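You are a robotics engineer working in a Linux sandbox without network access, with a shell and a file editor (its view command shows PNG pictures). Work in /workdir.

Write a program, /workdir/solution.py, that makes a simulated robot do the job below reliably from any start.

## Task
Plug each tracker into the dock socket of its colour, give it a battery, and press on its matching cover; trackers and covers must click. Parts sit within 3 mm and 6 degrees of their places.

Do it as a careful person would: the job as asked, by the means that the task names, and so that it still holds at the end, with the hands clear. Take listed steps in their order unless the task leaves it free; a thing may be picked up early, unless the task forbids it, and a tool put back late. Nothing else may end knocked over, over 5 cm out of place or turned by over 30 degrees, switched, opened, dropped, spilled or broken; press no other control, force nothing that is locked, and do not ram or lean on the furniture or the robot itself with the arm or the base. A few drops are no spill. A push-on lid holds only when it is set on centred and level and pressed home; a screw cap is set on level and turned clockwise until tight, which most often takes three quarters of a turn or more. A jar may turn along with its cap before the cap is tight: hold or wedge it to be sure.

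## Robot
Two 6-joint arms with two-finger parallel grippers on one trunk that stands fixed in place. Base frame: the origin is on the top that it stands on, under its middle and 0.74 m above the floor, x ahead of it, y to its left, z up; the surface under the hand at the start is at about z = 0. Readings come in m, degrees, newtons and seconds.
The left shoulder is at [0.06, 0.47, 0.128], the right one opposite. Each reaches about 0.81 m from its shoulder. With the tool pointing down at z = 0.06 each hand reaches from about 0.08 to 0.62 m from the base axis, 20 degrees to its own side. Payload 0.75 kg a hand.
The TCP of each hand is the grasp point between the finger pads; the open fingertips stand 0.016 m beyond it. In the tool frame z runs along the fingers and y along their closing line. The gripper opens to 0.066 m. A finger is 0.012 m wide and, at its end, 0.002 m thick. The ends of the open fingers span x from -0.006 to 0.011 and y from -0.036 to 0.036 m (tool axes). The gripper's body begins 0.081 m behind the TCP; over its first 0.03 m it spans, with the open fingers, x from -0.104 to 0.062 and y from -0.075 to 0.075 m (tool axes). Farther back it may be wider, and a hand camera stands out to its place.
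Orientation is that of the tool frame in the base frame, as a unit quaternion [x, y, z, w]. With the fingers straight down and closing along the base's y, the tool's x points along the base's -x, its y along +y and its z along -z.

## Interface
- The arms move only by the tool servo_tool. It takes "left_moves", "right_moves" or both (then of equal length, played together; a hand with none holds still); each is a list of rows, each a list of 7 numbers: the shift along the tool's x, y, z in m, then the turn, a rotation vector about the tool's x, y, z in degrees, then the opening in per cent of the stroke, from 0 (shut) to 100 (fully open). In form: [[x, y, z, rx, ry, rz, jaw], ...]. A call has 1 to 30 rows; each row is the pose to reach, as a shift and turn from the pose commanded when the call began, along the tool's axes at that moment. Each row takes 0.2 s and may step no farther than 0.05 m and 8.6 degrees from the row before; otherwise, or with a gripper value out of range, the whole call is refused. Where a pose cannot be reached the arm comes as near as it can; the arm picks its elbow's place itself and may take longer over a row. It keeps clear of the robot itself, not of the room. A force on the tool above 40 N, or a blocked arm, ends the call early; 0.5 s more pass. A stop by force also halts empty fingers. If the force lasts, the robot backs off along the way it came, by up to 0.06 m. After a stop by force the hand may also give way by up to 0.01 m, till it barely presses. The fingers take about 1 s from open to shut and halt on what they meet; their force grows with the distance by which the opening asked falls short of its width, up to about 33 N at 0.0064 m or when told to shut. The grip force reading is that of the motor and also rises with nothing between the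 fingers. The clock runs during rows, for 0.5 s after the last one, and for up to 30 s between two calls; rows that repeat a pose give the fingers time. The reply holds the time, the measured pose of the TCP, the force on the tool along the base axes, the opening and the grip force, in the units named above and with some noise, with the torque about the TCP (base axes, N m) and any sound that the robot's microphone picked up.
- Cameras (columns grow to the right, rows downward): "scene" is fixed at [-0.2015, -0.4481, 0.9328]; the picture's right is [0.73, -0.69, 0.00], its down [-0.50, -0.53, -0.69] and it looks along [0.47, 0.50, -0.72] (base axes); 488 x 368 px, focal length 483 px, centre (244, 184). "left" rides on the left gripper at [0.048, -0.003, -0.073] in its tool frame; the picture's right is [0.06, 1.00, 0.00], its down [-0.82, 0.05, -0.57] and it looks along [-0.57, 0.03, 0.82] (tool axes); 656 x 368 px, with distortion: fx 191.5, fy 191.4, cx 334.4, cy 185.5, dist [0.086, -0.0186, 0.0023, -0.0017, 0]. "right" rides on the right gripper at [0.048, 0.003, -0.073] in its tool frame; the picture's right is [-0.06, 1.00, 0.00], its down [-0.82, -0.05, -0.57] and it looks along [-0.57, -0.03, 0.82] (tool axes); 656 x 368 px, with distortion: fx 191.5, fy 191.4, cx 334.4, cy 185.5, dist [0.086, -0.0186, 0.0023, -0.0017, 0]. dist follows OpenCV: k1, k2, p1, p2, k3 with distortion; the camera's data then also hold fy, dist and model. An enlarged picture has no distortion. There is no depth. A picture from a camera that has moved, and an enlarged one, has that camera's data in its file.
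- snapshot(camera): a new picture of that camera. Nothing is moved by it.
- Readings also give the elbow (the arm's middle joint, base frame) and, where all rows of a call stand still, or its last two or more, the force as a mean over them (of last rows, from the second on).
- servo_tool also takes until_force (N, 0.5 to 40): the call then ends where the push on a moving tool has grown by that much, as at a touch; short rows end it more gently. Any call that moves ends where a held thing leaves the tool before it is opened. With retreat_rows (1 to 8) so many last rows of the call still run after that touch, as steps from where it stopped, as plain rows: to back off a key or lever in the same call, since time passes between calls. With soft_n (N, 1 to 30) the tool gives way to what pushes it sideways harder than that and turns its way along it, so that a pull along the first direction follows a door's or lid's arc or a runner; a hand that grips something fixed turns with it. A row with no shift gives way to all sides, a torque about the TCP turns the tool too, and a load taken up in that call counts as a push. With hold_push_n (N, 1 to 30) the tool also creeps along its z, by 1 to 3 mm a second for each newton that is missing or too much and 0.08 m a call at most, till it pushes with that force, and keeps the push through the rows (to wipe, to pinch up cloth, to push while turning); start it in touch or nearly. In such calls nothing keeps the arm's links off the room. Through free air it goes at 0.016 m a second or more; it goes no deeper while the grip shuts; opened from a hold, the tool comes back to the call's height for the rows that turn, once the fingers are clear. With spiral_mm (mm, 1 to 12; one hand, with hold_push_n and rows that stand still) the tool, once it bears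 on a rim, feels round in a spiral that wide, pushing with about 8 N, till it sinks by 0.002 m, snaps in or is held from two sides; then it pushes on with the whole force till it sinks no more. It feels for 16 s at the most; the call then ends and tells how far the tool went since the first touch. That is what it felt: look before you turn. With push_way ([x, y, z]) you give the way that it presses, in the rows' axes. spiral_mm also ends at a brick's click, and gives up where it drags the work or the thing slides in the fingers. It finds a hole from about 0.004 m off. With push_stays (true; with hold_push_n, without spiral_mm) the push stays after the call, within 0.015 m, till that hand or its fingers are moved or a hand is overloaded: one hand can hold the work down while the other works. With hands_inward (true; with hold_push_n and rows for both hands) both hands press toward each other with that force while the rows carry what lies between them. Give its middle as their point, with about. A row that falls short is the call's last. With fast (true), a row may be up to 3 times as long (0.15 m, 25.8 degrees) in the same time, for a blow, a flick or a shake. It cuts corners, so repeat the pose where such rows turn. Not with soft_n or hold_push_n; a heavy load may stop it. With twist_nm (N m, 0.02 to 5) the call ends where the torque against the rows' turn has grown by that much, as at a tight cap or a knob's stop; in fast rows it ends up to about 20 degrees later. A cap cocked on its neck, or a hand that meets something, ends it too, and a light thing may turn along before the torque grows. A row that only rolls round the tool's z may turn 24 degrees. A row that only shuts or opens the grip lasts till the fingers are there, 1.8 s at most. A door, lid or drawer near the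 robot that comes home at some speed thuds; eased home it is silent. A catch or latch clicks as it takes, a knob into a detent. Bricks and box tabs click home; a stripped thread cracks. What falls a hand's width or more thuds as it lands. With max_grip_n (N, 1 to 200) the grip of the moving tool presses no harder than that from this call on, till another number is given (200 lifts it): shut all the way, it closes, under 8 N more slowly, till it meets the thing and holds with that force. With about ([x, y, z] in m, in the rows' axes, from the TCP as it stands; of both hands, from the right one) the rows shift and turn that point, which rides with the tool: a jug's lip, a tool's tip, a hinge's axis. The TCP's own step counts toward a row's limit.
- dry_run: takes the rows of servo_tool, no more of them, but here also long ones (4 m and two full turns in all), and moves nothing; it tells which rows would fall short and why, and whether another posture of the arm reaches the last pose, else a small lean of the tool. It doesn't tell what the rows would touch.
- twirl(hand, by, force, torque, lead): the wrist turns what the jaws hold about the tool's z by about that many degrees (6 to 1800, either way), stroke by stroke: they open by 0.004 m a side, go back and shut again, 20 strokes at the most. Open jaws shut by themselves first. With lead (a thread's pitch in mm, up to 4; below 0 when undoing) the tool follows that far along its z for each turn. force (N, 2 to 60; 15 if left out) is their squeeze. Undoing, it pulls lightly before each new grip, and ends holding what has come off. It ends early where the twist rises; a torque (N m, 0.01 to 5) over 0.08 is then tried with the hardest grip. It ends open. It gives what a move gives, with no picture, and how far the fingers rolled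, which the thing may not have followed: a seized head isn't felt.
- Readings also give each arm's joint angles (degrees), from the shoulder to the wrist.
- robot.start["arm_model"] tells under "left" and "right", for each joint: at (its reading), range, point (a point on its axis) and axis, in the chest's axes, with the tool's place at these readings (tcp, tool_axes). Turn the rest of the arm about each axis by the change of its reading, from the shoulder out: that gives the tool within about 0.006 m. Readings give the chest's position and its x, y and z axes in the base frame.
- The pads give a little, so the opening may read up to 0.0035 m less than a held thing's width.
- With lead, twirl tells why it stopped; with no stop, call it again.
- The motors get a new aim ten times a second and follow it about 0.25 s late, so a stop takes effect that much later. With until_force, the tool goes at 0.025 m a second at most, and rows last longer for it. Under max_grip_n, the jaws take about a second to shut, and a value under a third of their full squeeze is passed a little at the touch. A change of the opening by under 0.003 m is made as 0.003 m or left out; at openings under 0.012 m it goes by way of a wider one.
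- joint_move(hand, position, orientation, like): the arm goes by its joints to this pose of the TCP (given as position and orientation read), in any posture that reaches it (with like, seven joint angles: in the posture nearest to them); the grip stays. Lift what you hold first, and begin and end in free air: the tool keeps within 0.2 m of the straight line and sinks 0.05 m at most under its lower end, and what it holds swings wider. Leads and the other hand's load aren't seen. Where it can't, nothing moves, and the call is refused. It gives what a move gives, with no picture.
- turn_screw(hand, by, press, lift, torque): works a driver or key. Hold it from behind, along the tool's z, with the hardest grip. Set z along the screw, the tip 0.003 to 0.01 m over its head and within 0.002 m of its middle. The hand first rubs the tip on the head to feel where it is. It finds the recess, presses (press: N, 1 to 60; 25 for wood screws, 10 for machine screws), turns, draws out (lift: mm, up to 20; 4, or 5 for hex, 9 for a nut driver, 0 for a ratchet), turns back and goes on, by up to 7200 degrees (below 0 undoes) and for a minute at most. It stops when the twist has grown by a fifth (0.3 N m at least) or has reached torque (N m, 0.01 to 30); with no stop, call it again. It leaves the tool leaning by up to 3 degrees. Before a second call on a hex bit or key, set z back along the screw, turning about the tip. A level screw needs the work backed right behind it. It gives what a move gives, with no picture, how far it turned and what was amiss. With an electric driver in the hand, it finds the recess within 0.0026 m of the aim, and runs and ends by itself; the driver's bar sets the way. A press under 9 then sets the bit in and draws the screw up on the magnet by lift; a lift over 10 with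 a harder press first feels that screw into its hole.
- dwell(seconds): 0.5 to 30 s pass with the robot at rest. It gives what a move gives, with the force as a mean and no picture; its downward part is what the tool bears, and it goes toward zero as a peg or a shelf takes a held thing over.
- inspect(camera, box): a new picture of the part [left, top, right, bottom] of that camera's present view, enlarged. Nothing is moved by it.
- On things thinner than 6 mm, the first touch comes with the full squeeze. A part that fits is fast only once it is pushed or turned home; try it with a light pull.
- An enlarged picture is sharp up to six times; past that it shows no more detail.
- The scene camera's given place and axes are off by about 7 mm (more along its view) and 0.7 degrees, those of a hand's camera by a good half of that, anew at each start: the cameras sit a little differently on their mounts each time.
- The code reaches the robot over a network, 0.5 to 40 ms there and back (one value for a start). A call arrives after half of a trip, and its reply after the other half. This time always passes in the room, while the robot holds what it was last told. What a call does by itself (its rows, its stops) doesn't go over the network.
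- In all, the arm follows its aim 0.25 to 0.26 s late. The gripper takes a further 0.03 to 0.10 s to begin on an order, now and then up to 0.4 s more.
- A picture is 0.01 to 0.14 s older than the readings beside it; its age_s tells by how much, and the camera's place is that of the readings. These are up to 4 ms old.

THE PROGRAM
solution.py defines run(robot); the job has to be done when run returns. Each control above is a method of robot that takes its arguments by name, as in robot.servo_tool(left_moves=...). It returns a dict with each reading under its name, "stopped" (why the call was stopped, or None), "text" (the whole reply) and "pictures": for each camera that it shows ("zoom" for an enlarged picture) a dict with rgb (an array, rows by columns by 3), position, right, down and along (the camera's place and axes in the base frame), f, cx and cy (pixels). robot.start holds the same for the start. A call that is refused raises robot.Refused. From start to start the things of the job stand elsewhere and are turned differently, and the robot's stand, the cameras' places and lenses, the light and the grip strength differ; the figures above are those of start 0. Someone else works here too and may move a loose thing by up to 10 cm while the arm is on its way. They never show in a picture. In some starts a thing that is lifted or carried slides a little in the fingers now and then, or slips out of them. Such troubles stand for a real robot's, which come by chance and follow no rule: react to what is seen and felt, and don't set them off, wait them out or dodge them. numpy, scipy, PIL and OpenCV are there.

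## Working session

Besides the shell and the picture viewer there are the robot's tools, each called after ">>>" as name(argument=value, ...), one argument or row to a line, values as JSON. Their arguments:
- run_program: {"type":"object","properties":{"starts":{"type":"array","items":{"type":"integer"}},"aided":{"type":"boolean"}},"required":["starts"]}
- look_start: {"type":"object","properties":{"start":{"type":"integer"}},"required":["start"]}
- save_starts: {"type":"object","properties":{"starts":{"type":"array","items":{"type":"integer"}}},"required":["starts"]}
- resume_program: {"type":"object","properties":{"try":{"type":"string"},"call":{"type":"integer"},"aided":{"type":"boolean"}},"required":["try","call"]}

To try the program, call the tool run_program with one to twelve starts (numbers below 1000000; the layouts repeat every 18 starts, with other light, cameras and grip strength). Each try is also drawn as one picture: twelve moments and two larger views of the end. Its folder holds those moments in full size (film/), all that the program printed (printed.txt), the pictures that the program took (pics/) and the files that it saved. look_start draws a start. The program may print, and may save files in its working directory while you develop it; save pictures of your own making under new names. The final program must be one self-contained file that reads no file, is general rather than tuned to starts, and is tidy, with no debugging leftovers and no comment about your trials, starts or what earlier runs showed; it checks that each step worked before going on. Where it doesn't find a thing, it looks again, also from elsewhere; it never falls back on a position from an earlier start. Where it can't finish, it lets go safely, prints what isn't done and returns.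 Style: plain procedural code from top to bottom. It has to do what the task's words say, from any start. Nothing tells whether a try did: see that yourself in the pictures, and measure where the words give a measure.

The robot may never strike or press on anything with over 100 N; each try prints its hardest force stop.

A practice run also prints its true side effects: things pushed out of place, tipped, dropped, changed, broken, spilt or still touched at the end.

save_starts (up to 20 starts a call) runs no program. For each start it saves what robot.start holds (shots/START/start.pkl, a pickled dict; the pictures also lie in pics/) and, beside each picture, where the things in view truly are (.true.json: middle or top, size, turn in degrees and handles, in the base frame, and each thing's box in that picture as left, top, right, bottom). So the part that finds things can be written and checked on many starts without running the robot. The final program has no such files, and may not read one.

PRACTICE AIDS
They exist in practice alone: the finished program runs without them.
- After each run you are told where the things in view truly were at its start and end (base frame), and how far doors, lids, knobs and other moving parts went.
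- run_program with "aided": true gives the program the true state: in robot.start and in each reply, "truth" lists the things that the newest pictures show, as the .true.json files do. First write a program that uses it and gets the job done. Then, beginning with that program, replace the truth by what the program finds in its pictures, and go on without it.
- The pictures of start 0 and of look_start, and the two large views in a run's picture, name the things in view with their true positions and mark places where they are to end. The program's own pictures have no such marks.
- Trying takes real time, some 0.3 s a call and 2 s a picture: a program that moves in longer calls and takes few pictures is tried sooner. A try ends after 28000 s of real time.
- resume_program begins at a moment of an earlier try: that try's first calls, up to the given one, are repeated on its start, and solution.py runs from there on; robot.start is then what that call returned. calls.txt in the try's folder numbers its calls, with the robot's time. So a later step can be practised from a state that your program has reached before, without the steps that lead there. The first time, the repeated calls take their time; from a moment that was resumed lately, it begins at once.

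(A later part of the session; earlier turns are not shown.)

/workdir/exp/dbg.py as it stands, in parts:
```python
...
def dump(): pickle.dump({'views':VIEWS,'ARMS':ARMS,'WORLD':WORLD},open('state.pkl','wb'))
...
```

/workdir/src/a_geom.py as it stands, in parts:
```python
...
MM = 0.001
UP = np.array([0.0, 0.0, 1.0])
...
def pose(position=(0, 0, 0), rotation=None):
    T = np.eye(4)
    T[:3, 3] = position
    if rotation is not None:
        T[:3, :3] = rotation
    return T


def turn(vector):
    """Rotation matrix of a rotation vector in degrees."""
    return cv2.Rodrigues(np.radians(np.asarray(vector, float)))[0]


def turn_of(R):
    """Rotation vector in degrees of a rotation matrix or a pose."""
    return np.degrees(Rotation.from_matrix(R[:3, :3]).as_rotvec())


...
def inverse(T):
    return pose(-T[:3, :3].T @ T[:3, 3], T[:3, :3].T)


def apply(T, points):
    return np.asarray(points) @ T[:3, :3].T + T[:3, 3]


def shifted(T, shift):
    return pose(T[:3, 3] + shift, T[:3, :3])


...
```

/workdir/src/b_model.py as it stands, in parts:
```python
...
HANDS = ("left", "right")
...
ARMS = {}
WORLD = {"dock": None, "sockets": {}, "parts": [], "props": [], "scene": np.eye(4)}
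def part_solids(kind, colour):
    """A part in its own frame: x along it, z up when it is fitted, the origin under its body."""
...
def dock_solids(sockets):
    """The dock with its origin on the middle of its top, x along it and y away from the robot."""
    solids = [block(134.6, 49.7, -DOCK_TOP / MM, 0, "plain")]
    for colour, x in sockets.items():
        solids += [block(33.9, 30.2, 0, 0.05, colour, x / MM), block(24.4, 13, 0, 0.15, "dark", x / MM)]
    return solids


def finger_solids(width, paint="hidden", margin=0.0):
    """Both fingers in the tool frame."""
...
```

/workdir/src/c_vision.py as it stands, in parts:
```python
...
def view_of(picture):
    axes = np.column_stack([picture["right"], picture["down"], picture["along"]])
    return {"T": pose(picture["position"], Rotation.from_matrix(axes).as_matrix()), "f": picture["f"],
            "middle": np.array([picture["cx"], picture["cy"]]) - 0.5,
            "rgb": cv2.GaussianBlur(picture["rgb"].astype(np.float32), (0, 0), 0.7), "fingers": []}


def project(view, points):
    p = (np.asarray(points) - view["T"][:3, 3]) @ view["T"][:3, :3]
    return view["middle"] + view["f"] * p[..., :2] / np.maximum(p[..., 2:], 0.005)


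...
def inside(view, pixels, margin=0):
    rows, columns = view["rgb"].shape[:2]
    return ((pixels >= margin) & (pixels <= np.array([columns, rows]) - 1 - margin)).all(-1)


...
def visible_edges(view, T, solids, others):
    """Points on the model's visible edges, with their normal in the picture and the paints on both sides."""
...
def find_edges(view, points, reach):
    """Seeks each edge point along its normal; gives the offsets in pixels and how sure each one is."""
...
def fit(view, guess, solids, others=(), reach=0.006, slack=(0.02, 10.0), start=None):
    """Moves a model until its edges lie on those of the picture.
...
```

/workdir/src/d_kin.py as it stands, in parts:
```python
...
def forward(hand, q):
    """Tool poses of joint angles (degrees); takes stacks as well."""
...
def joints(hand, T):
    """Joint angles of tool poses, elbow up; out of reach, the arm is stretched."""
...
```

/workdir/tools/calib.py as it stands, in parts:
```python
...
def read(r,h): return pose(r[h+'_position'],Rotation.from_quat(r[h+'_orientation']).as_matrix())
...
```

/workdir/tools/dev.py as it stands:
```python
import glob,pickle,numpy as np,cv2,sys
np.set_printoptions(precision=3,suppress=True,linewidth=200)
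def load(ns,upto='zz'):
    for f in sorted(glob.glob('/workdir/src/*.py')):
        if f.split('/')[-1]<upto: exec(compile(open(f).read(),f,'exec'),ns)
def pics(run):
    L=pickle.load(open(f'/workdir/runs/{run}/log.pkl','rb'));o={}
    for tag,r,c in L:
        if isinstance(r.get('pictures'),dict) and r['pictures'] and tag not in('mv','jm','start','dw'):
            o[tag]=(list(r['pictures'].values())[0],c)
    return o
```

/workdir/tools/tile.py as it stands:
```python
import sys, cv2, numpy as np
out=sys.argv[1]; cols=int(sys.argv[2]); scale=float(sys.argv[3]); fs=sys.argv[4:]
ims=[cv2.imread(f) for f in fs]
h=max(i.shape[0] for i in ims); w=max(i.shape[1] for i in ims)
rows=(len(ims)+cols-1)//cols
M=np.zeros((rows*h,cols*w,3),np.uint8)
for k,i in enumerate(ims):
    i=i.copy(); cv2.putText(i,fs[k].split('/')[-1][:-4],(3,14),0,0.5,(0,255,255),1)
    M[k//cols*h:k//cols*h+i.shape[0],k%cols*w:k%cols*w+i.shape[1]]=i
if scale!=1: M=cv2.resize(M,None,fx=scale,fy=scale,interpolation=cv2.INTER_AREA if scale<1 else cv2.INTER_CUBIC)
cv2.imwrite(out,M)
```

>>> run_program(
  starts=[0],
  aided=true,
)

```text
start 0: the program ran to its end; ended at 102 s after 69 calls; force stops 0; side effects: none; picture: runs/010_start0/film.png
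truly, at the start (base frame, m): backup battery middle [0.123, -0.024, 0.016], turned 138.0 degrees; backup battery middle [0.249, 0.08, 0.016], turned -56.0 degrees; backup battery middle [0.483, -0.245, 0.016], turned -105.0 degrees; blue tracker middle [0.205, 0.171, 0.014], turned -24.0 degrees; blue tracker cover middle [0.332, 0.531, 0.013], turned 31.0 degrees; orange tracker middle [0.425, 0.485, 0.014], turned 156.0 degrees; orange tracker cover middle [0.556, 0.308, 0.013], turned 81.0 degrees; green tracker middle [0.186, 0.358, 0.014], turned -170.0 degrees; green tracker cover middle [0.283, 0.465, 0.013], turned 12.0 degrees; battery holder middle [0.335, -0.25, 0.01], turned -90.0 degrees; tracker holder middle [0.335, 0.285, 0.011], turned -90.0 degrees
truly, at the end (base frame, m): backup battery middle [0.123, -0.024, 0.016], turned 138.0 degrees; backup battery middle [0.249, 0.08, 0.016], turned -56.0 degrees; backup battery middle [0.483, -0.245, 0.016], turned -105.0 degrees; blue tracker middle [0.205, 0.171, 0.014], turned -24.0 degrees; blue tracker cover middle [0.332, 0.531, 0.013], turned 31.0 degrees; orange tracker middle [0.425, 0.485, 0.014], turned 156.0 degrees; orange tracker cover middle [0.556, 0.308, 0.013], turned 81.0 degrees; green tracker middle [0.186, 0.358, 0.014], turned -170.0 degrees; green tracker cover middle [0.283, 0.465, 0.013], turned 12.0 degrees; battery holder middle [0.335, -0.25, 0.01], turned -90.0 degrees; tracker holder middle [0.335, 0.285, 0.011], turned -90.0 degrees; leaflet middle [0.599, 0.029, 0.133], turned -86.0 degrees
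truly, parts that move: monitor arm turns from -25 (shut) to 20 (open) degrees: -0 at the start, -0 to -0 on the way, -0 at the end
,  0.  ,  0.  ,  1.  ]]), 'sockets': {'blue': np.float64(-0.085), 'orange': np.float64(0.0), 'green': np.float64(0.085)}, 'parts': [], 'props': [], 'scene': array([[1., 0., 0., 0.],
       [0., 1., 0., 0.],
       [0., 0., 1., 0.],
       [0., 0., 0., 1.]])}
left [ 65.58  -7.   108.64 -10.48  49.82  55.88] 12 0.05 [ 2.58 -0.07 -0.13 -2.73 -2.55 -1.5 ] [328.79  43.18  35.  ] [ -0.    -0.   -91.98] 0.1
left [ 59.44   9.22  91.63   0.    61.14 -40.  ] 10 0.35 [ 2.28 -0.18  0.   -3.61 -2.17 -0.33] [334.22  49.52  35.  ] [ -0.    -0.   -91.14] 0.1
left [  62.03    9.6    91.12   -4.38   61.76 -115.93] 12 0.47 [ 0.95  0.24 -0.57 -2.68 -2.25 -3.22] [341.75  50.88  35.  ] [ -0.    -0.   -92.29] 0.1
left [ 92.69 -11.83 118.87 -47.3   59.23  23.51] 10 0.65 [ 0.69 -0.31  0.7  -3.07 -3.53 -3.47] [344.63  53.13  35.  ] [ -0.   -0.  -92.4] 0.1
left [ 51.6  -28.77 133.    16.94  32.64  41.45] 11 1.54 [ 0.57 -0.05  0.07 -3.18 -2.93 -3.55] [347.15  54.31  35.  ] [ -0.    -0.   -92.35] 0.2
left [ 65.37   8.04  92.16  -9.75  62.02 144.16] 10 1.41 [ 0.39  0.07 -0.06 -3.18 -2.93 -3.66] [348.93  54.65  35.  ] [ -0.    -0.   -92.18] 0.2
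right [65.91 10.09 87.67 -9.12 53.42 53.31] 12 1.3 [ 0.02  0.16 -0.62 -2.6   3.68  3.08] [335.19  45.3   35.  ] [ -0.    -0.   -93.89] 0.2
right [ 61.16  28.14  63.09  -0.    70.77 -40.  ] 10 1.23 [ 0.01 -0.28  0.12 -2.64  2.94  3.41] [334.1   44.56  35.  ] [ -0.    -0.   -93.96] 0.3
right [  63.26   28.6    62.33   -3.92   71.48 -117.22] 11 1.17 [-0.07 -0.67  0.57 -2.23  3.17  3.45] [330.39  42.04  35.  ] [ -0.    -0.   -94.17] 0.5
right [ 86.4    2.96 102.24 -45.21  54.94  15.6 ] 10 1.2 [-0.15 -0.78  1.04 -2.33  2.38  2.52] [332.08  42.89  35.  ] [ -0.    -0.   -93.33] 0.5
right [ 55.8  -10.54 117.59  15.07  29.27  44.42] 12 1.3 [-0.25 -0.2  -0.03 -2.2   2.97  2.33] [333.74  44.03  35.  ] [ -0.    -0.   -93.31] 0.5
right [ 65.96  26.77  64.28  -8.74  70.88 141.36] 10 1.27 [-0.23 -0.28  0.08 -2.21  2.94  2.18] [333.35  43.73  35.  ] [ -0.    -0.   -93.23] 0.5
left [ 2.54  0.28 -0.35 -3.21 -2.81 -2.6 ] [-0.76  0.43 -0.59  0.14  0.47  0.01] [[ 0.04 -0.25 -0.23 -0.75 -0.42  0.44]
 [ 0.68  0.89  0.97 -0.76  0.11  0.63]]
right [-0.23 -0.28  0.08 -2.21  2.94  2.18] [-0.79 -0.16 -0.38 -0.09  0.63  0.01] [[ 0.11 -0.34 -0.34 -0.6  -0.23  0.37]
 [ 0.47  0.92  1.23 -0.59  0.46  0.36]]
left hand would fall short: row 1 (row 1: the arm can't take that pose from this posture; short by 0.796 m and 0.0 degrees; no clear posture reaches the last pose from here)
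```

```bash
cd /workdir; cat runs/010_start0/printed.txt; python3 tools/tile.py view/a.png 4 0.6 runs/010_start0/v*.png
```

```text
left mount [-4.64 -2.92 -1.43 -0.35  0.02  0.34] 0.9739130434782609
right mount [-4.39 -2.37 -1.6  -0.03  0.08  0.03] 1.0
{'dock': array([[-0.  ,  1.  ,  0.  ,  0.32],
       [-1.  , -0.  , -0.  ,  0.03],
       [-0.  ,  0.  ,  1.  ,  0.04],
       [ 0.  ,  0.  ,  0.  ,  1.  ]]), 'sockets': {'blue': np.float64(-0.085), 'orange': np.float64(0.0), 'green': np.float64(0.085)}, 'parts': [], 'props': [], 'scene': array([[1., 0., 0., 0.],
       [0., 1., 0., 0.],
       [0., 0., 1., 0.],
       [0., 0., 0., 1.]])}
left [ 65.58  -7.   108.64 -10.48  49.82  55.88] 12 0.05 [ 2.58 -0.07 -0.13 -2.73 -2.55 -1.5 ] [328.79  43.18  35.  ] [ -0.    -0.   -91.98] 0.1
left [ 59.44   9.22  91.63   0.    61.14 -40.  ] 10 0.35 [ 2.28 -0.18  0.   -3.61 -2.17 -0.33] [334.22  49.52  35.  ] [ -0.    -0.   -91.14] 0.1
left [  62.03    9.6    91.12   -4.38   61.76 -115.93] 12 0.47 [ 0.95  0.24 -0.57 -2.68 -2.25 -3.22] [341.75  50.88  35.  ] [ -0.    -0.   -92.29] 0.1
left [ 92.69 -11.83 118.87 -47.3   59.23  23.51] 10 0.65 [ 0.69 -0.31  0.7  -3.07 -3.53 -3.47] [344.63  53.13  35.  ] [ -0.   -0.  -92.4] 0.1
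left [ 51.6  -28.77 133.    16.94  32.64  41.45] 11 1.54 [ 0.57 -0.05  0.07 -3.18 -2.93 -3.55] [347.15  54.31  35.  ] [ -0.    -0.   -92.35] 0.2
left [ 65.37   8.04  92.16  -9.75  62.02 144.16] 10 1.41 [ 0.39  0.07 -0.06 -3.18 -2.93 -3.66] [348.93  54.65  35.  ] [ -0.    -0.   -92.18] 0.2
right [65.91 10.09 87.67 -9.12 53.42 53.31] 12 1.3 [ 0.02  0.16 -0.62 -2.6   3.68  3.08] [335.19  45.3   35.  ] [ -0.    -0.   -93.89] 0.2
right [ 61.16  28.14  63.09  -0.    70.77 -40.  ] 10 1.23 [ 0.01 -0.28  0.12 -2.64  2.94  3.41] [334.1   44.56  35.  ] [ -0.    -0.   -93.96] 0.3
right [  63.26   28.6    62.33   -3.92   71.48 -117.22] 11 1.17 [-0.07 -0.67  0.57 -2.23  3.17  3.45] [330.39  42.04  35.  ] [ -0.    -0.   -94.17] 0.5
right [ 86.4    2.96 102.24 -45.21  54.94  15.6 ] 10 1.2 [-0.15 -0.78  1.04 -2.33  2.38  2.52] [332.08  42.89  35.  ] [ -0.    -0.   -93.33] 0.5
right [ 55.8  -10.54 117.59  15.07  29.27  44.42] 12 1.3 [-0.25 -0.2  -0.03 -2.2   2.97  2.33] [333.74  44.03  35.  ] [ -0.    -0.   -93.31] 0.5
right [ 65.96  26.77  64.28  -8.74  70.88 141.36] 10 1.27 [-0.23 -0.28  0.08 -2.21  2.94  2.18] [333.35  43.73  35.  ] [ -0.    -0.   -93.23] 0.5
left [ 2.54  0.28 -0.35 -3.21 -2.81 -2.6 ] [-0.76  0.43 -0.59  0.14  0.47  0.01] [[ 0.04 -0.25 -0.23 -0.75 -0.42  0.44]
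 [ 0.68  0.89  0.97 -0.76  0.11  0.63]]
right [-0.23 -0.28  0.08 -2.21  2.94  2.18] [-0.79 -0.16 -0.38 -0.09  0.63  0.01] [[ 0.11 -0.34 -0.34 -0.6  -0.23  0.37]
 [ 0.47  0.92  1.23 -0.59  0.46  0.36]]
left hand would fall short: row 1 (row 1: the arm can't take that pose from this posture; short by 0.796 m and 0.0 degrees; no clear posture reaches the last pose from here)
```

View /workdir/view/a.png

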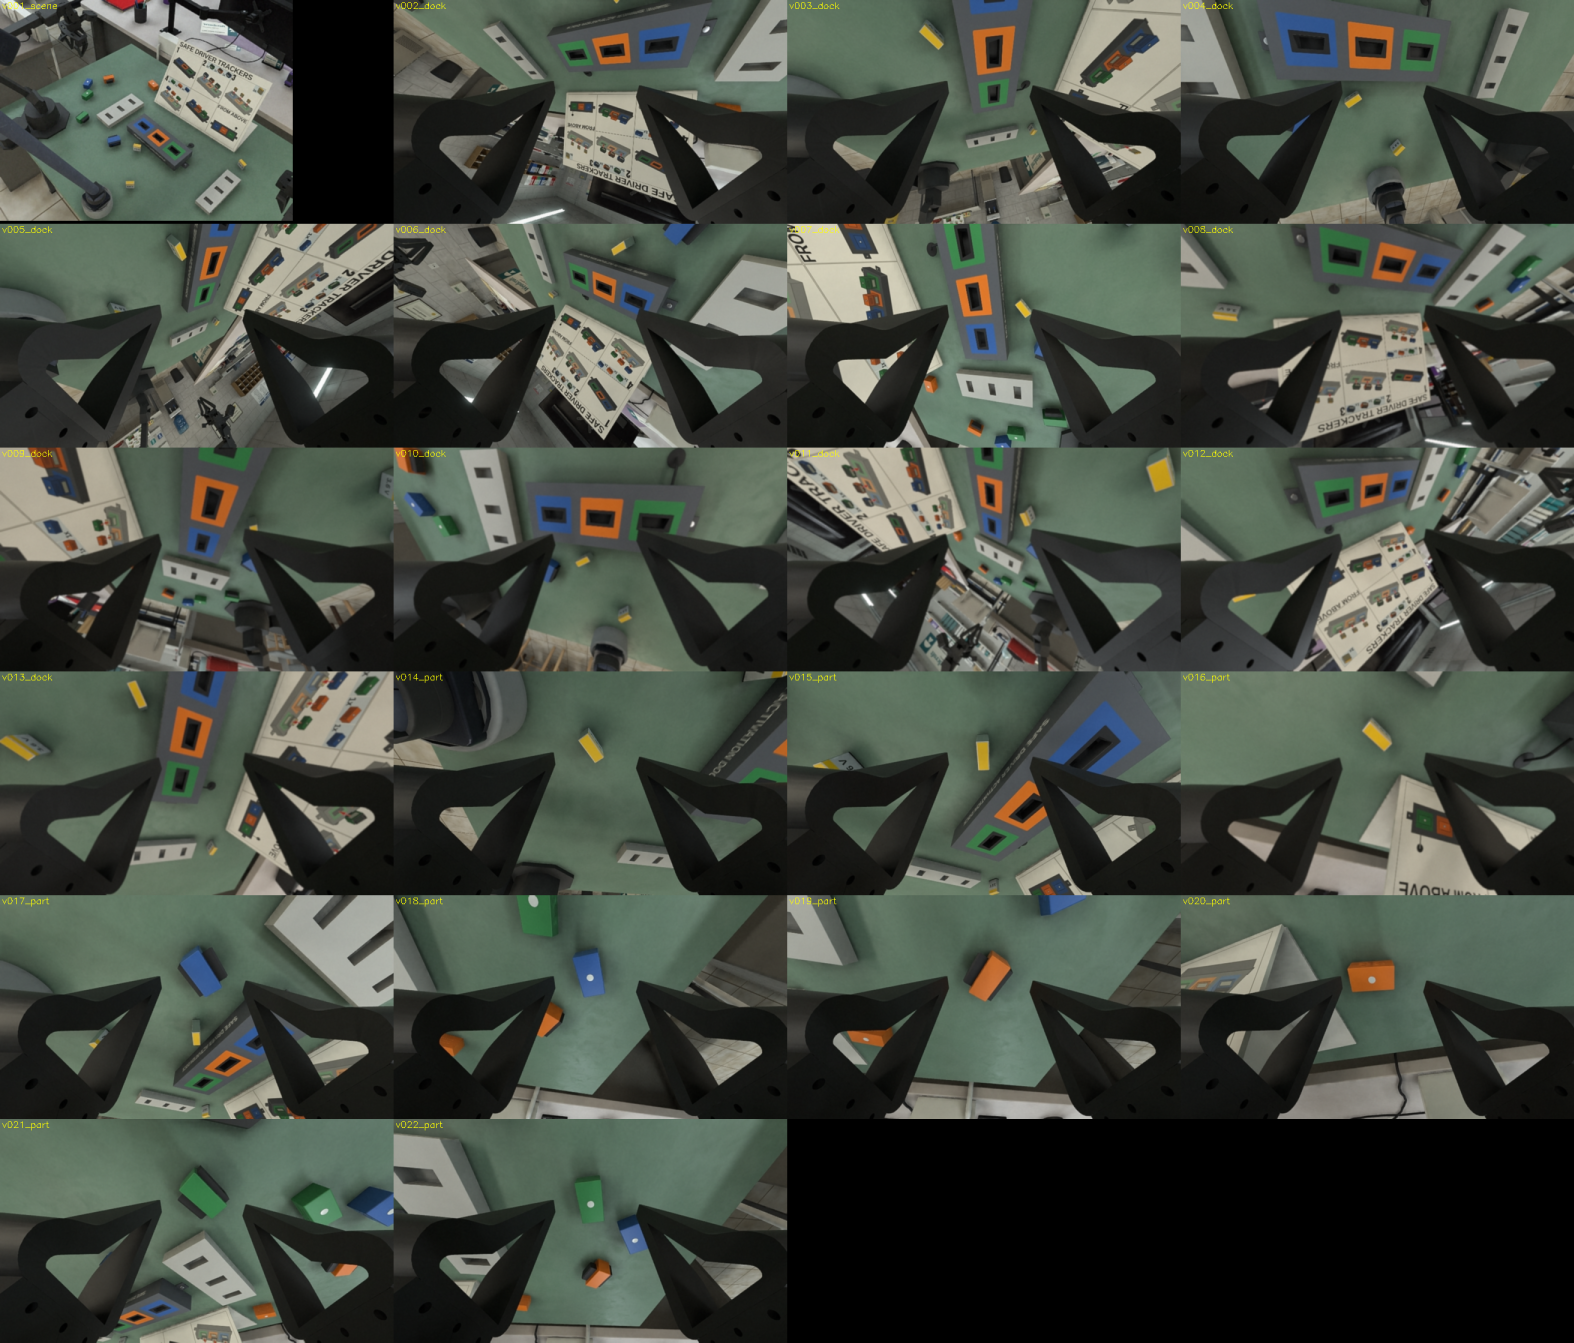

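```bash
cd /workdir; cat >> tools/dev.py <<'E'
def state(run):
    d=pickle.load(open(glob.glob(f'/workdir/runs/{run}*/state.pkl')[0],'rb'))
    for v in d['views']: v['rgb']=v['rgb'].astype(np.float32)
    return d
E
cat > exp/truth.py <<'E'
def truth_part(t):
    n=t['name'];kind='battery' if 'battery' in n else 'cover' if 'cover' in n else 'tracker'
    colour='yellow' if kind=='battery' else n.split()[0]
    R=turn([0,0,t['yaw']])@turn([t['tilt'],0,0]);c={'tracker':0.009,'cover':0.0125,'battery':0.016}[kind]
    return {'kind':kind,'colour':colour,'T':pose(np.array(t['centre'])-R[:,2]*c,R)}
E
cat > /tmp/a.py <<'E'
exec(open('/workdir/tools/dev.py').read());load(globals());exec(open('/workdir/exp/truth.py').read())
d=state('010');ARMS.update(d['ARMS']);WORLD.update(d['WORLD'])
def err(A,B): return np.concatenate([(A[:3,3]-B[:3,3])*1000,turn_of(A[:3,:3]@B[:3,:3].T)])
D=[]
for v in d['views'][1:]:
    h=v['hand'];arm=ARMS[h];old=v['tool'];v['tool']=forward(h,v['joints']+arm['offsets']);v['T']=v['tool']@arm['mount'];v['fingers']=[(v['tool'],v['fingers'][0][1])]
    if v['tag']=='dock':
        G=WORLD['dock'];so=dock_solids(WORLD['sockets']);P=np.vstack([s['corners'][4:] for s in so[1::2]])
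    else:
        p=truth_part(v['truth']);G=p['T'];so=part_solids(p['kind'],p['colour']);P=so[0]['corners']
    T,a,n=fit(v,G,so,reach=0.008,slack=(0.02,3))
    print(h,v['tag'],v['joints'].round(0),err(T,G).round(1),round(a,2),n)
    px=project(v,apply(T,P));k=inside(v,px)
    D.append((h,v,v['tag'],G,P[k],px[k]))
pickle.dump(D,open('/tmp/D.pkl','wb'))
E
python3 /tmp/a.py
```

```text
left dock [ 66.  -8. 109. -11.  50.  56.] [-2.  -1.8  0.1  0.5 -0.3  0. ] 1.0 888
left dock [ 57.   9.  92.   2.  64. -38.] [-0.1  0.1 -0.2  0.4 -0.2 -0.5] 1.0 658
left dock [  60.   10.   91.   -1.   64. -115.] [-0.2 -0.1  0.5  0.1 -0.5 -0. ] 1.0 888
left dock [ 92. -12. 120. -45.  61.  27.] [-0.1  1.   2.3  0.7 -0.6  1. ] 0.96 675
left dock [ 52. -29. 132.  19.  36.  46.] [ 1.8  1.4  1.3  0.2 -0.5  0.8] 0.97 760
left dock [ 65.   8.  93.  -7.  64. 147.] [ 0.4  0.2 -0.7  0.2 -0.1  0.4] 1.0 802
right dock [ 66.  10.  88. -10.  54.  54.] [-0.4  1.8 -0.4  0.6  0.3  0.3] 0.99 888
right dock [ 61.  28.  64.   2.  67. -43.] [ 0.   0.2 -0.2 -0.4  0.2  0.5] 0.98 684
right dock [  63.   29.   62.   -2.   69. -120.] [-0.  -0.2 -0.2  0.2 -0.1 -0. ] 0.99 790
right dock [ 87.   4. 102. -43.  52.  12.] [-0.2 -1.2  2.   1.3 -0.   0.1] 0.96 712
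right dock [ 57. -10. 117.  15.  26.  43.] [ 0.5 -0.9 -0.4  0.8  1.3  0.3] 0.97 888
right dock [ 66.  27.  65.  -7.  68. 138.] [ 0.1 -0.2 -0.9  0.7 -0.1 -0.4] 0.98 748
left part [80. 32. 72.  3. 79.  2.] [-3.3  0.   0.9  0.2 -0.9 -2.9] 0.66 71
left part [61. 20. 93.  3. 71.  2.] [ 1.  -4.9 -5.3 -1.3 -1.  -0.4] 0.55 29
right part [28. 28. 78.  2. 70. -3.] [-6.9 -7.5  8.5  1.   5.  -3.1] 0.7 108
left part [ 62.   1. 118.   3.  64.   3.] [ 2.7 -3.7 -1.9  0.6 -0.1 -3.3] 0.93 214
left part [-16.  -9. 129.   5.  62.   1.] [ 3.8  8.8 -3.2 -0.3  0.9 -0.9] 0.15 116
left part [ -5.   8. 109.   5.  66.   2.] [ 1.7 -3.  -2.8  0.7  0.8 -3.3] 0.43 218
left part [15. 37. 64.  3. 83.  2.] [  5.3 -12.6  -2.2  -1.   -0.1  -2.8] 1.0 160
left part [ 39. -31. 148.   3.  64.   2.] [ 5.9 -2.9 -1.1  0.1  0.4 -3. ] 0.96 230
left part [ -2. -19. 139.   4.  63.   1.] [11.  -5.2 -1.7 -0.2  0.7 -3.8] 0.99 128
```

```bash
cd /workdir; cat > /tmp/b.py <<'E'
exec(open('/workdir/tools/dev.py').read());load(globals());exec(open('/workdir/exp/truth.py').read())
d=state('010');ARMS.update(d['ARMS']);WORLD.update(d['WORLD'])
np.set_printoptions(precision=2)
G0=pose([.335,.05,.035],turn([0,0,-90]))
mounts={}
for h,e in (('left',[-4.64,-2.92,-1.43,-0.35,0.02,0.34]),('right',[-4.39,-2.37,-1.6,-0.03,0.08,0.03])):
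    c=ARMS[h]['camera'];mounts[h]=pose(c[:3,3]+np.array(e[:3])*MM,turn(e[3:])@c[:3,:3])
D=[]
for v in d['views'][1:]:
    h=v['hand'];arm=ARMS[h];v['tool']=forward(h,v['joints']+arm['offsets']);v['T']=v['tool']@arm['mount'];v['fingers']=[(v['tool'],v['fingers'][0][1])]
    if v['tag']=='dock':
        G=G0;so=dock_solids(WORLD['sockets']);T,a,n=fit(v,WORLD['dock'],so,reach=0.008,slack=(0.02,5))
    else:
        p=truth_part(v['truth']);G=p['T'];so=part_solids(p['kind'],p['colour'])
        T,a,n=max([fit(v,G,so,reach=0.008,slack=(0.02,3),start=shifted(G,[x,y,0])) for x in(-.006,0,.006) for y in (-.008,0,.008)],key=lambda t:t[1]*t[2])
    cam=G@inverse(T)@v['T']
    print(h,v['tag'],v['joints'].round(0),joints(h,cam@inverse(mounts[h]))-v['joints'],round(a,2),n)
E
python3 /tmp/b.py
```

```text
left dock [ 66.  -8. 109. -11.  50.  56.] [ 2.42 -0.24  0.16 -4.24 -2.25  0.95] 1.0 888
left dock [ 57.   9.  92.   2.  64. -38.] [ 2.62 -0.28  0.31 -4.38 -2.63  1.72] 1.0 658
left dock [  60.   10.   91.   -1.   64. -115.] [ 2.55 -0.04  0.08 -4.36 -2.62  1.18] 1.0 888
left dock [ 92. -12. 120. -45.  61.  27.] [ 2.55  0.96 -1.03 -2.81 -1.53 -0.63] 0.96 675
left dock [ 52. -29. 132.  19.  36.  46.] [ 4.19 -0.54  0.33 -6.93 -3.24  3.8 ] 0.97 760
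left dock [ 65.   8.  93.  -7.  64. 147.] [ 2.58 -0.42  0.54 -3.92 -3.16  0.53] 1.0 803
right dock [ 66.  10.  88. -10.  54.  54.] [-1.3   0.95 -2.02  0.11  3.71 -3.  ] 0.99 888
right dock [ 61.  28.  64.   2.  67. -43.] [-0.46  1.08 -2.16 -1.54  3.86 -0.83] 0.98 684
right dock [  63.   29.   62.   -2.   69. -120.] [-0.4   1.28 -2.53 -1.7   3.73 -1.3 ] 0.99 790
right dock [ 87.   4. 102. -43.  52.  12.] [-1.69  0.27 -1.06 -0.06  1.83 -3.43] 0.96 712
right dock [ 57. -10. 117.  15.  26.  43.] [-1.13  1.45 -2.05  1.54  4.42 -4.8 ] 0.97 888
right dock [ 66.  27.  65.  -7.  68. 138.] [-0.79  1.21 -2.62 -0.57  3.7  -2.6 ] 0.98 748
left part [80. 32. 72.  3. 79.  2.] [ 1.02 -0.9   4.74 -1.14 -9.69 -1.72] 0.56 107
left part [61. 20. 93.  3. 71.  2.] [ 2.07  0.66 -0.51 -2.65 -1.96 -2.87] 0.59 34
right part [28. 28. 78.  2. 70. -3.] [ 2.04 -1.21  3.39 -5.66 -2.73  2.55] 0.7 108
left part [ 62.   1. 118.   3.  64.   3.] [ 2.3  -0.7   0.38 -2.72 -2.58  0.17] 0.93 214
left part [-16.  -9. 129.   5.  62.   1.] [ 0.99 -2.47  1.74 -3.5  -2.46 -1.25] 0.99 98
left part [ -5.   8. 109.   5.  66.   2.] [ 1.6  -2.23  2.49 -3.81 -3.5   0.15] 0.94 206
left part [15. 37. 64.  3. 83.  2.] [ 1.84 -1.18  1.72 -3.96 -2.58 -0.36] 1.0 160
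left part [ 39. -31. 148.   3.  64.   2.] [ 3.49 -1.45  0.43 -3.32 -1.74  1.36] 0.97 230
left part [ -2. -19. 139.   4.  63.   1.] [ 1.42 -2.63  1.65 -3.27 -2.12  0.09] 0.99 128
```

```bash
cd /workdir; cat > /tmp/c.py <<'E'
exec(open('/workdir/tools/dev.py').read());load(globals());exec(open('/workdir/exp/truth.py').read())
d=state('010');ARMS.update(d['ARMS']);WORLD.update(d['WORLD'])
V=d['views'][1:]
P5=pics('005_start0')
for k in range(18):
    p,r=P5[f'd{k}'];v=view_of(p);v['hand']='left';v['tag']='dock';v['joints']=joints('left',v['T']@inverse(ARMS['left']['camera']));v['fingers']=[(None,finger_solids(r['left_width'],margin=.8))];V.append(v)
D=[]
for v in V:
    h=v['hand'];arm=ARMS[h];v['tool']=forward(h,v['joints']+arm['offsets']);v['T']=v['tool']@arm['mount'];v['fingers']=[(v['tool'],v['fingers'][0][1])]
    if v['tag']=='dock':
        G=None;so=dock_solids(WORLD['sockets']);T,a,n=fit(v,WORLD['dock'],so,reach=0.01,slack=(0.03,8))
    else:
        p=truth_part(v['truth']);G=p['T'];so=part_solids(p['kind'],p['colour'])
        T,a,n=max([fit(v,G,so,reach=0.008,slack=(0.02,3),start=shifted(G,[x,y,0])) for x in(-.006,0,.006) for y in (-.008,0,.008)],key=lambda t:t[1]*t[2])
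    if a<0.9: print('skip',a);continue
    e=visible_edges(v,T,so,[]);off,sure=find_edges(v,e,2);k=np.where((sure>0.3)&(e['a']!=e['b']))[0];k=k[np.linspace(0,len(k)-1,min(len(k),80)).astype(int)]
    D.append(dict(h=h,q=v['joints'],G=G,L=e['local'][k],px=(e['pixels']+off[:,None]*e['normal'])[k],n=e['normal'][k],f=v['f'],m=v['middle']))
pickle.dump(D,open('/tmp/D.pkl','wb'))
E
python3 /tmp/c.py
cat > /tmp/d.py <<'E'
exec(open('/workdir/tools/dev.py').read());load(globals())
d=state('010');ARMS.update(d['ARMS']);np.set_printoptions(precision=2)
D=pickle.load(open('/tmp/D.pkl','rb'))
mounts={}
for h,e in (('left',[-4.64,-2.92,-1.43,-0.35,0.02,0.34]),('right',[-4.39,-2.37,-1.6,-0.03,0.08,0.03])):
    c=ARMS[h]['camera'];mounts[h]=pose(c[:3,3]+np.array(e[:3])*MM,turn(e[3:])@c[:3,:3])
def chain(h,q):
    a=ARMS[h];s=a['sign'];R0=turn([0,0,s*q[0]]);R1=R0@turn([0,q[1]+a['bend'],0]);R2=R0@turn([0,q[1]+q[2],0]);R3=R2@turn([0,0,s*q[3]]);R4=R3@turn([0,q[4],0]);R5=R4@turn([0,0,s*q[5]])
    e=a['shoulder']+.306*R1[:,2];w=e+.3*R2[:,2]
    P=[a['shoulder'],a['shoulder'],e,w,w,w];A=[s*UP,R0[:,1],R0[:,1],s*R2[:,2],R3[:,1],s*R4[:,2]]
    M=[(.8,a['shoulder']+.2*R1[:,2],1),(.35,e+.1*R2[:,2],2),(.4,e+.25*R2[:,2],3),(.9,w+.08*R5[:,2]-.008*R5[:,0],5)]
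    return np.array([sum(np.cross(c-P[j],[0,0,-9.81*m])@A[j] for m,c,k in M if k>=j) for j in range(6)])
for x in D: x['g']=chain(x['h'],x['q'])
groups={'off':[4]*6,'mount':[.6,.4,.8,.3,.3,.3],'flange':[4,4,4,2,2,2],'flex':[0.01,.5,.5,2,2,2],'base':[5,5,5,1,1],'len':[3,3],'ecc':[1]*12,'gain':[.02]*6,'f':[.01,2,2],'sign':[.01,.01,.5,.5,.5,.5]}
def solve(use):
    sp=np.array([20,20,3,5,1,1]+sum([groups[g] for g in use],[])*2,float)
    def un(x):
        o={};i=6
        for h in HANDS:
            o[h]={}
            for g in use: o[h][g]=x[i:i+len(groups[g])];i+=len(groups[g])
        return pose(np.array([.335,.05,.035])+x[:3]*MM,turn([x[4]*0,x[5]*0,x[3]-90])),o
    def res(x,split=False):
        dock,o=un(x);out=[x/sp]
        for v in D:
            p=o[v['h']];q=v['q']+p['off']
            if 'flex' in p:q=q+p['flex']*v['g']
            if 'sign' in p:q=q+p['sign']*np.tanh(v['g']/0.05)
            if 'ecc' in p:q=q+p['ecc'][:6]*np.sin(np.radians(v['q']))+p['ecc'][6:]*np.cos(np.radians(v['q']))
            if 'gain' in p:q=q+p['gain']*(v['q']-[40,0,90,0,70,0])
            a=ARMS[v['h']];u,f=a['upper'],a['fore']
            if 'len' in p:a['upper']+=p['len'][0]*MM;a['fore']+=p['len'][1]*MM
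            T=forward(v['h'],q);a['upper'],a['fore']=u,f
            if 'base' in p:T=pose(a['shoulder']+p['base'][:3]*MM,turn([*p['base'][3:],0]))@pose(-a['shoulder'])@T
            if 'flange' in p:T=T@pose(p['flange'][:3]*MM,turn(p['flange'][3:]))
            T=T@pose(p['mount'][:3]*MM,turn(p['mount'][3:]))@mounts[v['h']]
            ff=p.get('f',np.zeros(3))
            r=((project({'T':T,'f':v['f']*(1+ff[0]),'middle':v['m']+ff[1:]},apply(dock if v['G'] is None else v['G'],v['L']))-v['px'])*v['n']).sum(1)
            out.append(r/(1.5 if v['G'] is None else 4))
        return out if split else np.concatenate(out)
    r=least_squares(res,np.zeros(len(sp)),max_nfev=8);dock,o=un(r.x);e=res(r.x,True)[1:]
    print(use,'cost',round(r.cost,1),'dock',dock[:3,3]*1000,turn_of(dock)[2].round(2));print('  rms',np.array([np.sqrt(np.mean(k**2))*(1.5 if v['G'] is None else 4) for k,v in zip(e,D)]).round(1))
    for h in HANDS: print('  ',h,o[h])
for extra in ([],['flange'],['flex'],['base'],['len'],['ecc'],['gain'],['f'],['sign']): solve(['off','mount']+extra)
E
python3 /tmp/d.py
```

```text
skip 0.5607476635514018
skip 0.5882352941176471
skip 0.7037037037037037
['off', 'mount'] cost 872.1 dock [336.45  50.39  30.55] -90.67
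  rms [2.3 0.7 0.3 1.  1.1 0.6 1.6 1.  0.6 1.1 1.5 0.9 6.5 5.4 6.6 5.6 4.8 4.7 0.3 0.5 0.5 0.4 0.5 0.3 0.2 0.5 0.4 0.2 0.3 0.3 0.4 0.4 0.3 0.6 0.4 0.8]
   left {'off': array([ 1.96,  0.33,  0.37, -3.41, -3.08, -0.4 ]), 'mount': array([ 1.17,  0.27, -0.15,  0.23, -0.04,  0.  ])}
   right {'off': array([-0.08,  0.05, -0.14, -2.36,  2.09, -0.11]), 'mount': array([-2.55,  0.13,  3.32,  0.19,  1.76,  0.  ])}
['off', 'mount', 'flange'] cost 791.6 dock [337.05  50.95  30.05] -90.54
  rms [2.3 0.7 0.3 1.  1.1 0.6 1.5 0.6 0.8 0.8 1.  1.  7.1 5.  6.1 5.  5.  4.5 0.2 0.6 0.5 0.4 0.5 0.4 0.2 0.5 0.4 0.2 0.3 0.3 0.4 0.4 0.4 0.6 0.4 0.9]
   left {'off': array([ 1.85,  0.4 ,  0.35, -3.37, -3.06, -0.31]), 'mount': array([ 0.03,  0.  , -0.01,  0.  , -0.  ,  0.  ]), 'flange': array([ 1.18,  0.22, -0.18,  0.21, -0.05,  0.08])}
   right {'off': array([ 0.08, -2.28,  2.22, -2.63,  0.86, -0.08]), 'mount': array([-0.12,  0.  ,  0.57,  0.  ,  0.06, -0.  ]), 'flange': array([-4.81, -0.  , 14.36,  0.15,  2.46, -0.02])}
['off', 'mount', 'flex'] cost 652.2 dock [336.97  51.95  31.46] -90.49
  rms [1.9 0.5 0.4 1.3 0.8 0.7 0.6 0.5 0.3 0.6 0.7 0.6 7.9 4.3 5.1 4.4 5.7 3.7 0.3 0.5 0.4 0.3 0.5 0.3 0.2 0.3 0.2 0.2 0.3 0.3 0.2 0.3 0.5 0.7 0.5 0.8]
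   left {'off': array([ 1.86, -0.68,  1.51, -3.48, -2.95, -0.34]), 'mount': array([0.67, 0.05, 1.29, 0.1 , 0.09, 0.  ]), 'flex': array([-0.  ,  0.07, -0.23,  1.01,  0.64, -1.97])}
   right {'off': array([-0.73,  3.17,  3.45, -1.07,  3.  , -1.36]), 'mount': array([-0.1 , -0.58,  0.48, -0.31,  0.52, -0.01]), 'flex': array([ 0.  , -0.14, -1.61,  0.13,  4.47,  0.61])}
['off', 'mount', 'base'] cost 209.9 dock [334.33  49.98  34.48] -89.89
  rms [2.2 0.5 0.1 0.9 1.  0.5 0.9 0.5 0.3 0.6 0.6 0.5 0.6 0.3 0.8 0.4 0.9 0.6 0.2 0.2 0.3 0.3 0.2 0.3 0.2 0.3 0.2 0.2 0.2 0.2 0.3 0.2 0.2 0.4 0.3 0.4]
   left {'off': array([ 1.09, -0.45, -0.12, -3.48, -2.81, -0.54]), 'mount': array([ 0.86,  0.22, -0.45,  0.19,  0.09,  0.  ]), 'base': array([-9.71, -3.53,  0.91,  0.73,  0.28])}
   right {'off': array([ 1.24, -3.52, -0.01, -2.29,  3.31,  0.17]), 'mount': array([ 0.31, -0.36,  0.66, -0.15,  0.49,  0.  ]), 'base': array([13.67,  1.09, -1.82, -2.77,  1.09])}
['off', 'mount', 'len'] cost 637.8 dock [335.34  54.9   34.45] -90.4
  rms [2.2 0.5 0.3 1.3 1.2 0.6 1.1 0.6 0.5 0.6 0.7 0.5 7.8 4.6 4.4 2.3 5.2 4.  0.2 0.3 0.5 0.3 0.5 0.4 0.2 0.3 0.3 0.3 0.3 0.1 0.3 0.4 0.6 0.3 0.4 0.6]
   left {'off': array([ 1.78,  0.12,  0.23, -3.41, -3.14, -0.36]), 'mount': array([ 0.93, -0.04, -2.39,  0.05,  0.04,  0.  ]), 'len': array([-2.32, -4.3 ])}
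   right {'off': array([ 0.05,  0.22, -0.9 , -2.01,  3.9 , -0.51]), 'mount': array([ 0.22, -0.43,  1.24, -0.25,  0.53, -0.  ]), 'len': array([2.68, 9.88])}
['off', 'mount', 'ecc'] cost 316.8 dock [327.85  50.35  35.29] -91.6
  rms [1.8 0.5 0.3 0.8 0.6 0.5 0.5 0.4 0.3 0.6 0.3 0.4 3.9 2.1 2.4 2.1 3.9 2.9 0.3 0.6 0.6 0.3 0.4 0.3 0.2 0.3 0.2 0.2 0.4 0.3 0.4 0.7 0.4 0.2 0.7 0.8]
   left {'off': array([ 1.94, -1.97,  1.55, -1.36, -1.7 , -0.59]), 'mount': array([0.82, 0.01, 1.78, 0.07, 0.11, 0.  ]), 'ecc': array([ 1.36,  0.89, -0.45, -0.07, -1.06, -0.02, -0.6 ,  0.61,  0.41, -1.95,  0.37,  0.04])}
   right {'off': array([ 1.51,  0.81, -1.96,  0.61,  3.52,  0.81]), 'mount': array([ 0.66, -0.1 ,  0.22, -0.1 ,  0.4 ,  0.  ]), 'ecc': array([-0.68,  0.04,  0.21,  0.99,  0.25, -0.32, -1.37, -0.05, -0.32, -2.28,  0.71,  0.12])}
['off', 'mount', 'gain'] cost 417.0 dock [329.55  50.51  34.41] -91.28
  rms [2.3 0.6 0.4 1.  0.9 0.6 0.8 0.5 0.5 0.6 0.7 0.3 4.2 2.2 2.4 2.5 4.2 3.  0.4 0.7 0.5 0.6 0.6 0.4 0.2 0.4 0.3 0.2 0.3 0.3 0.3 0.5 0.3 0.5 0.8 0.8]
   left {'off': array([ 2.25, -1.08,  0.84, -3.31, -2.42, -0.44]), 'mount': array([1.01, 0.1 , 2.16, 0.1 , 0.08, 0.  ]), 'gain': array([ 0.02,  0.01, -0.  , -0.01, -0.01, -0.  ])}
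   right {'off': array([-1.04,  1.29, -2.84, -0.97,  4.55, -0.08]), 'mount': array([ 0.58, -0.25,  0.84, -0.37,  0.35,  0.  ]), 'gain': array([ 0.04,  0.  ,  0.  ,  0.01, -0.03, -0.  ])}
['off', 'mount', 'f'] cost 846.4 dock [336.61  50.54  30.44] -90.65
  rms [2.3 0.7 0.3 1.  1.1 0.6 1.5 0.9 0.7 1.  1.4 0.8 6.7 5.3 6.4 5.5 4.9 4.7 0.3 0.6 0.5 0.4 0.5 0.3 0.2 0.5 0.4 0.2 0.3 0.3 0.4 0.4 0.3 0.6 0.4 0.8]
   left {'off': array([ 1.93,  0.34,  0.37, -3.41, -3.07, -0.4 ]), 'mount': array([ 1.17,  0.28, -0.22,  0.22, -0.06,  0.  ]), 'f': array([0.  , 0.04, 0.08])}
   right {'off': array([ 0.03, -1.39,  1.29, -2.5 ,  1.38, -0.01]), 'mount': array([-2.69, -0.38,  1.94,  0.53,  1.24, -0.01]), 'f': array([ 0.03, -1.42,  5.6 ])}
['off', 'mount', 'sign'] cost 782.9 dock [336.76  51.1   31.  ] -90.59
  rms [2.1 0.6 0.3 1.1 1.1 0.5 1.1 1.1 0.7 0.8 1.3 0.8 7.  5.1 6.  5.1 5.  4.4 0.2 0.6 0.3 0.3 0.6 0.3 0.2 0.5 0.5 0.3 0.3 0.4 0.4 0.4 0.3 0.6 0.4 0.9]
   left {'off': array([ 1.88,  0.29,  0.38, -3.41, -3.  , -0.41]), 'mount': array([ 1.35,  0.24, -0.44,  0.22, -0.1 ,  0.  ]), 'sign': array([ 0.  ,  0.  ,  0.01, -0.01, -0.05, -0.65])}
   right {'off': array([-0.22,  0.7 , -0.6 , -2.12,  1.97, -0.33]), 'mount': array([-1.31, -0.44,  0.28,  0.07,  1.7 , -0.  ]), 'sign': array([ 0.  ,  0.  , -0.01, -0.42,  0.02,  0.37])}
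```

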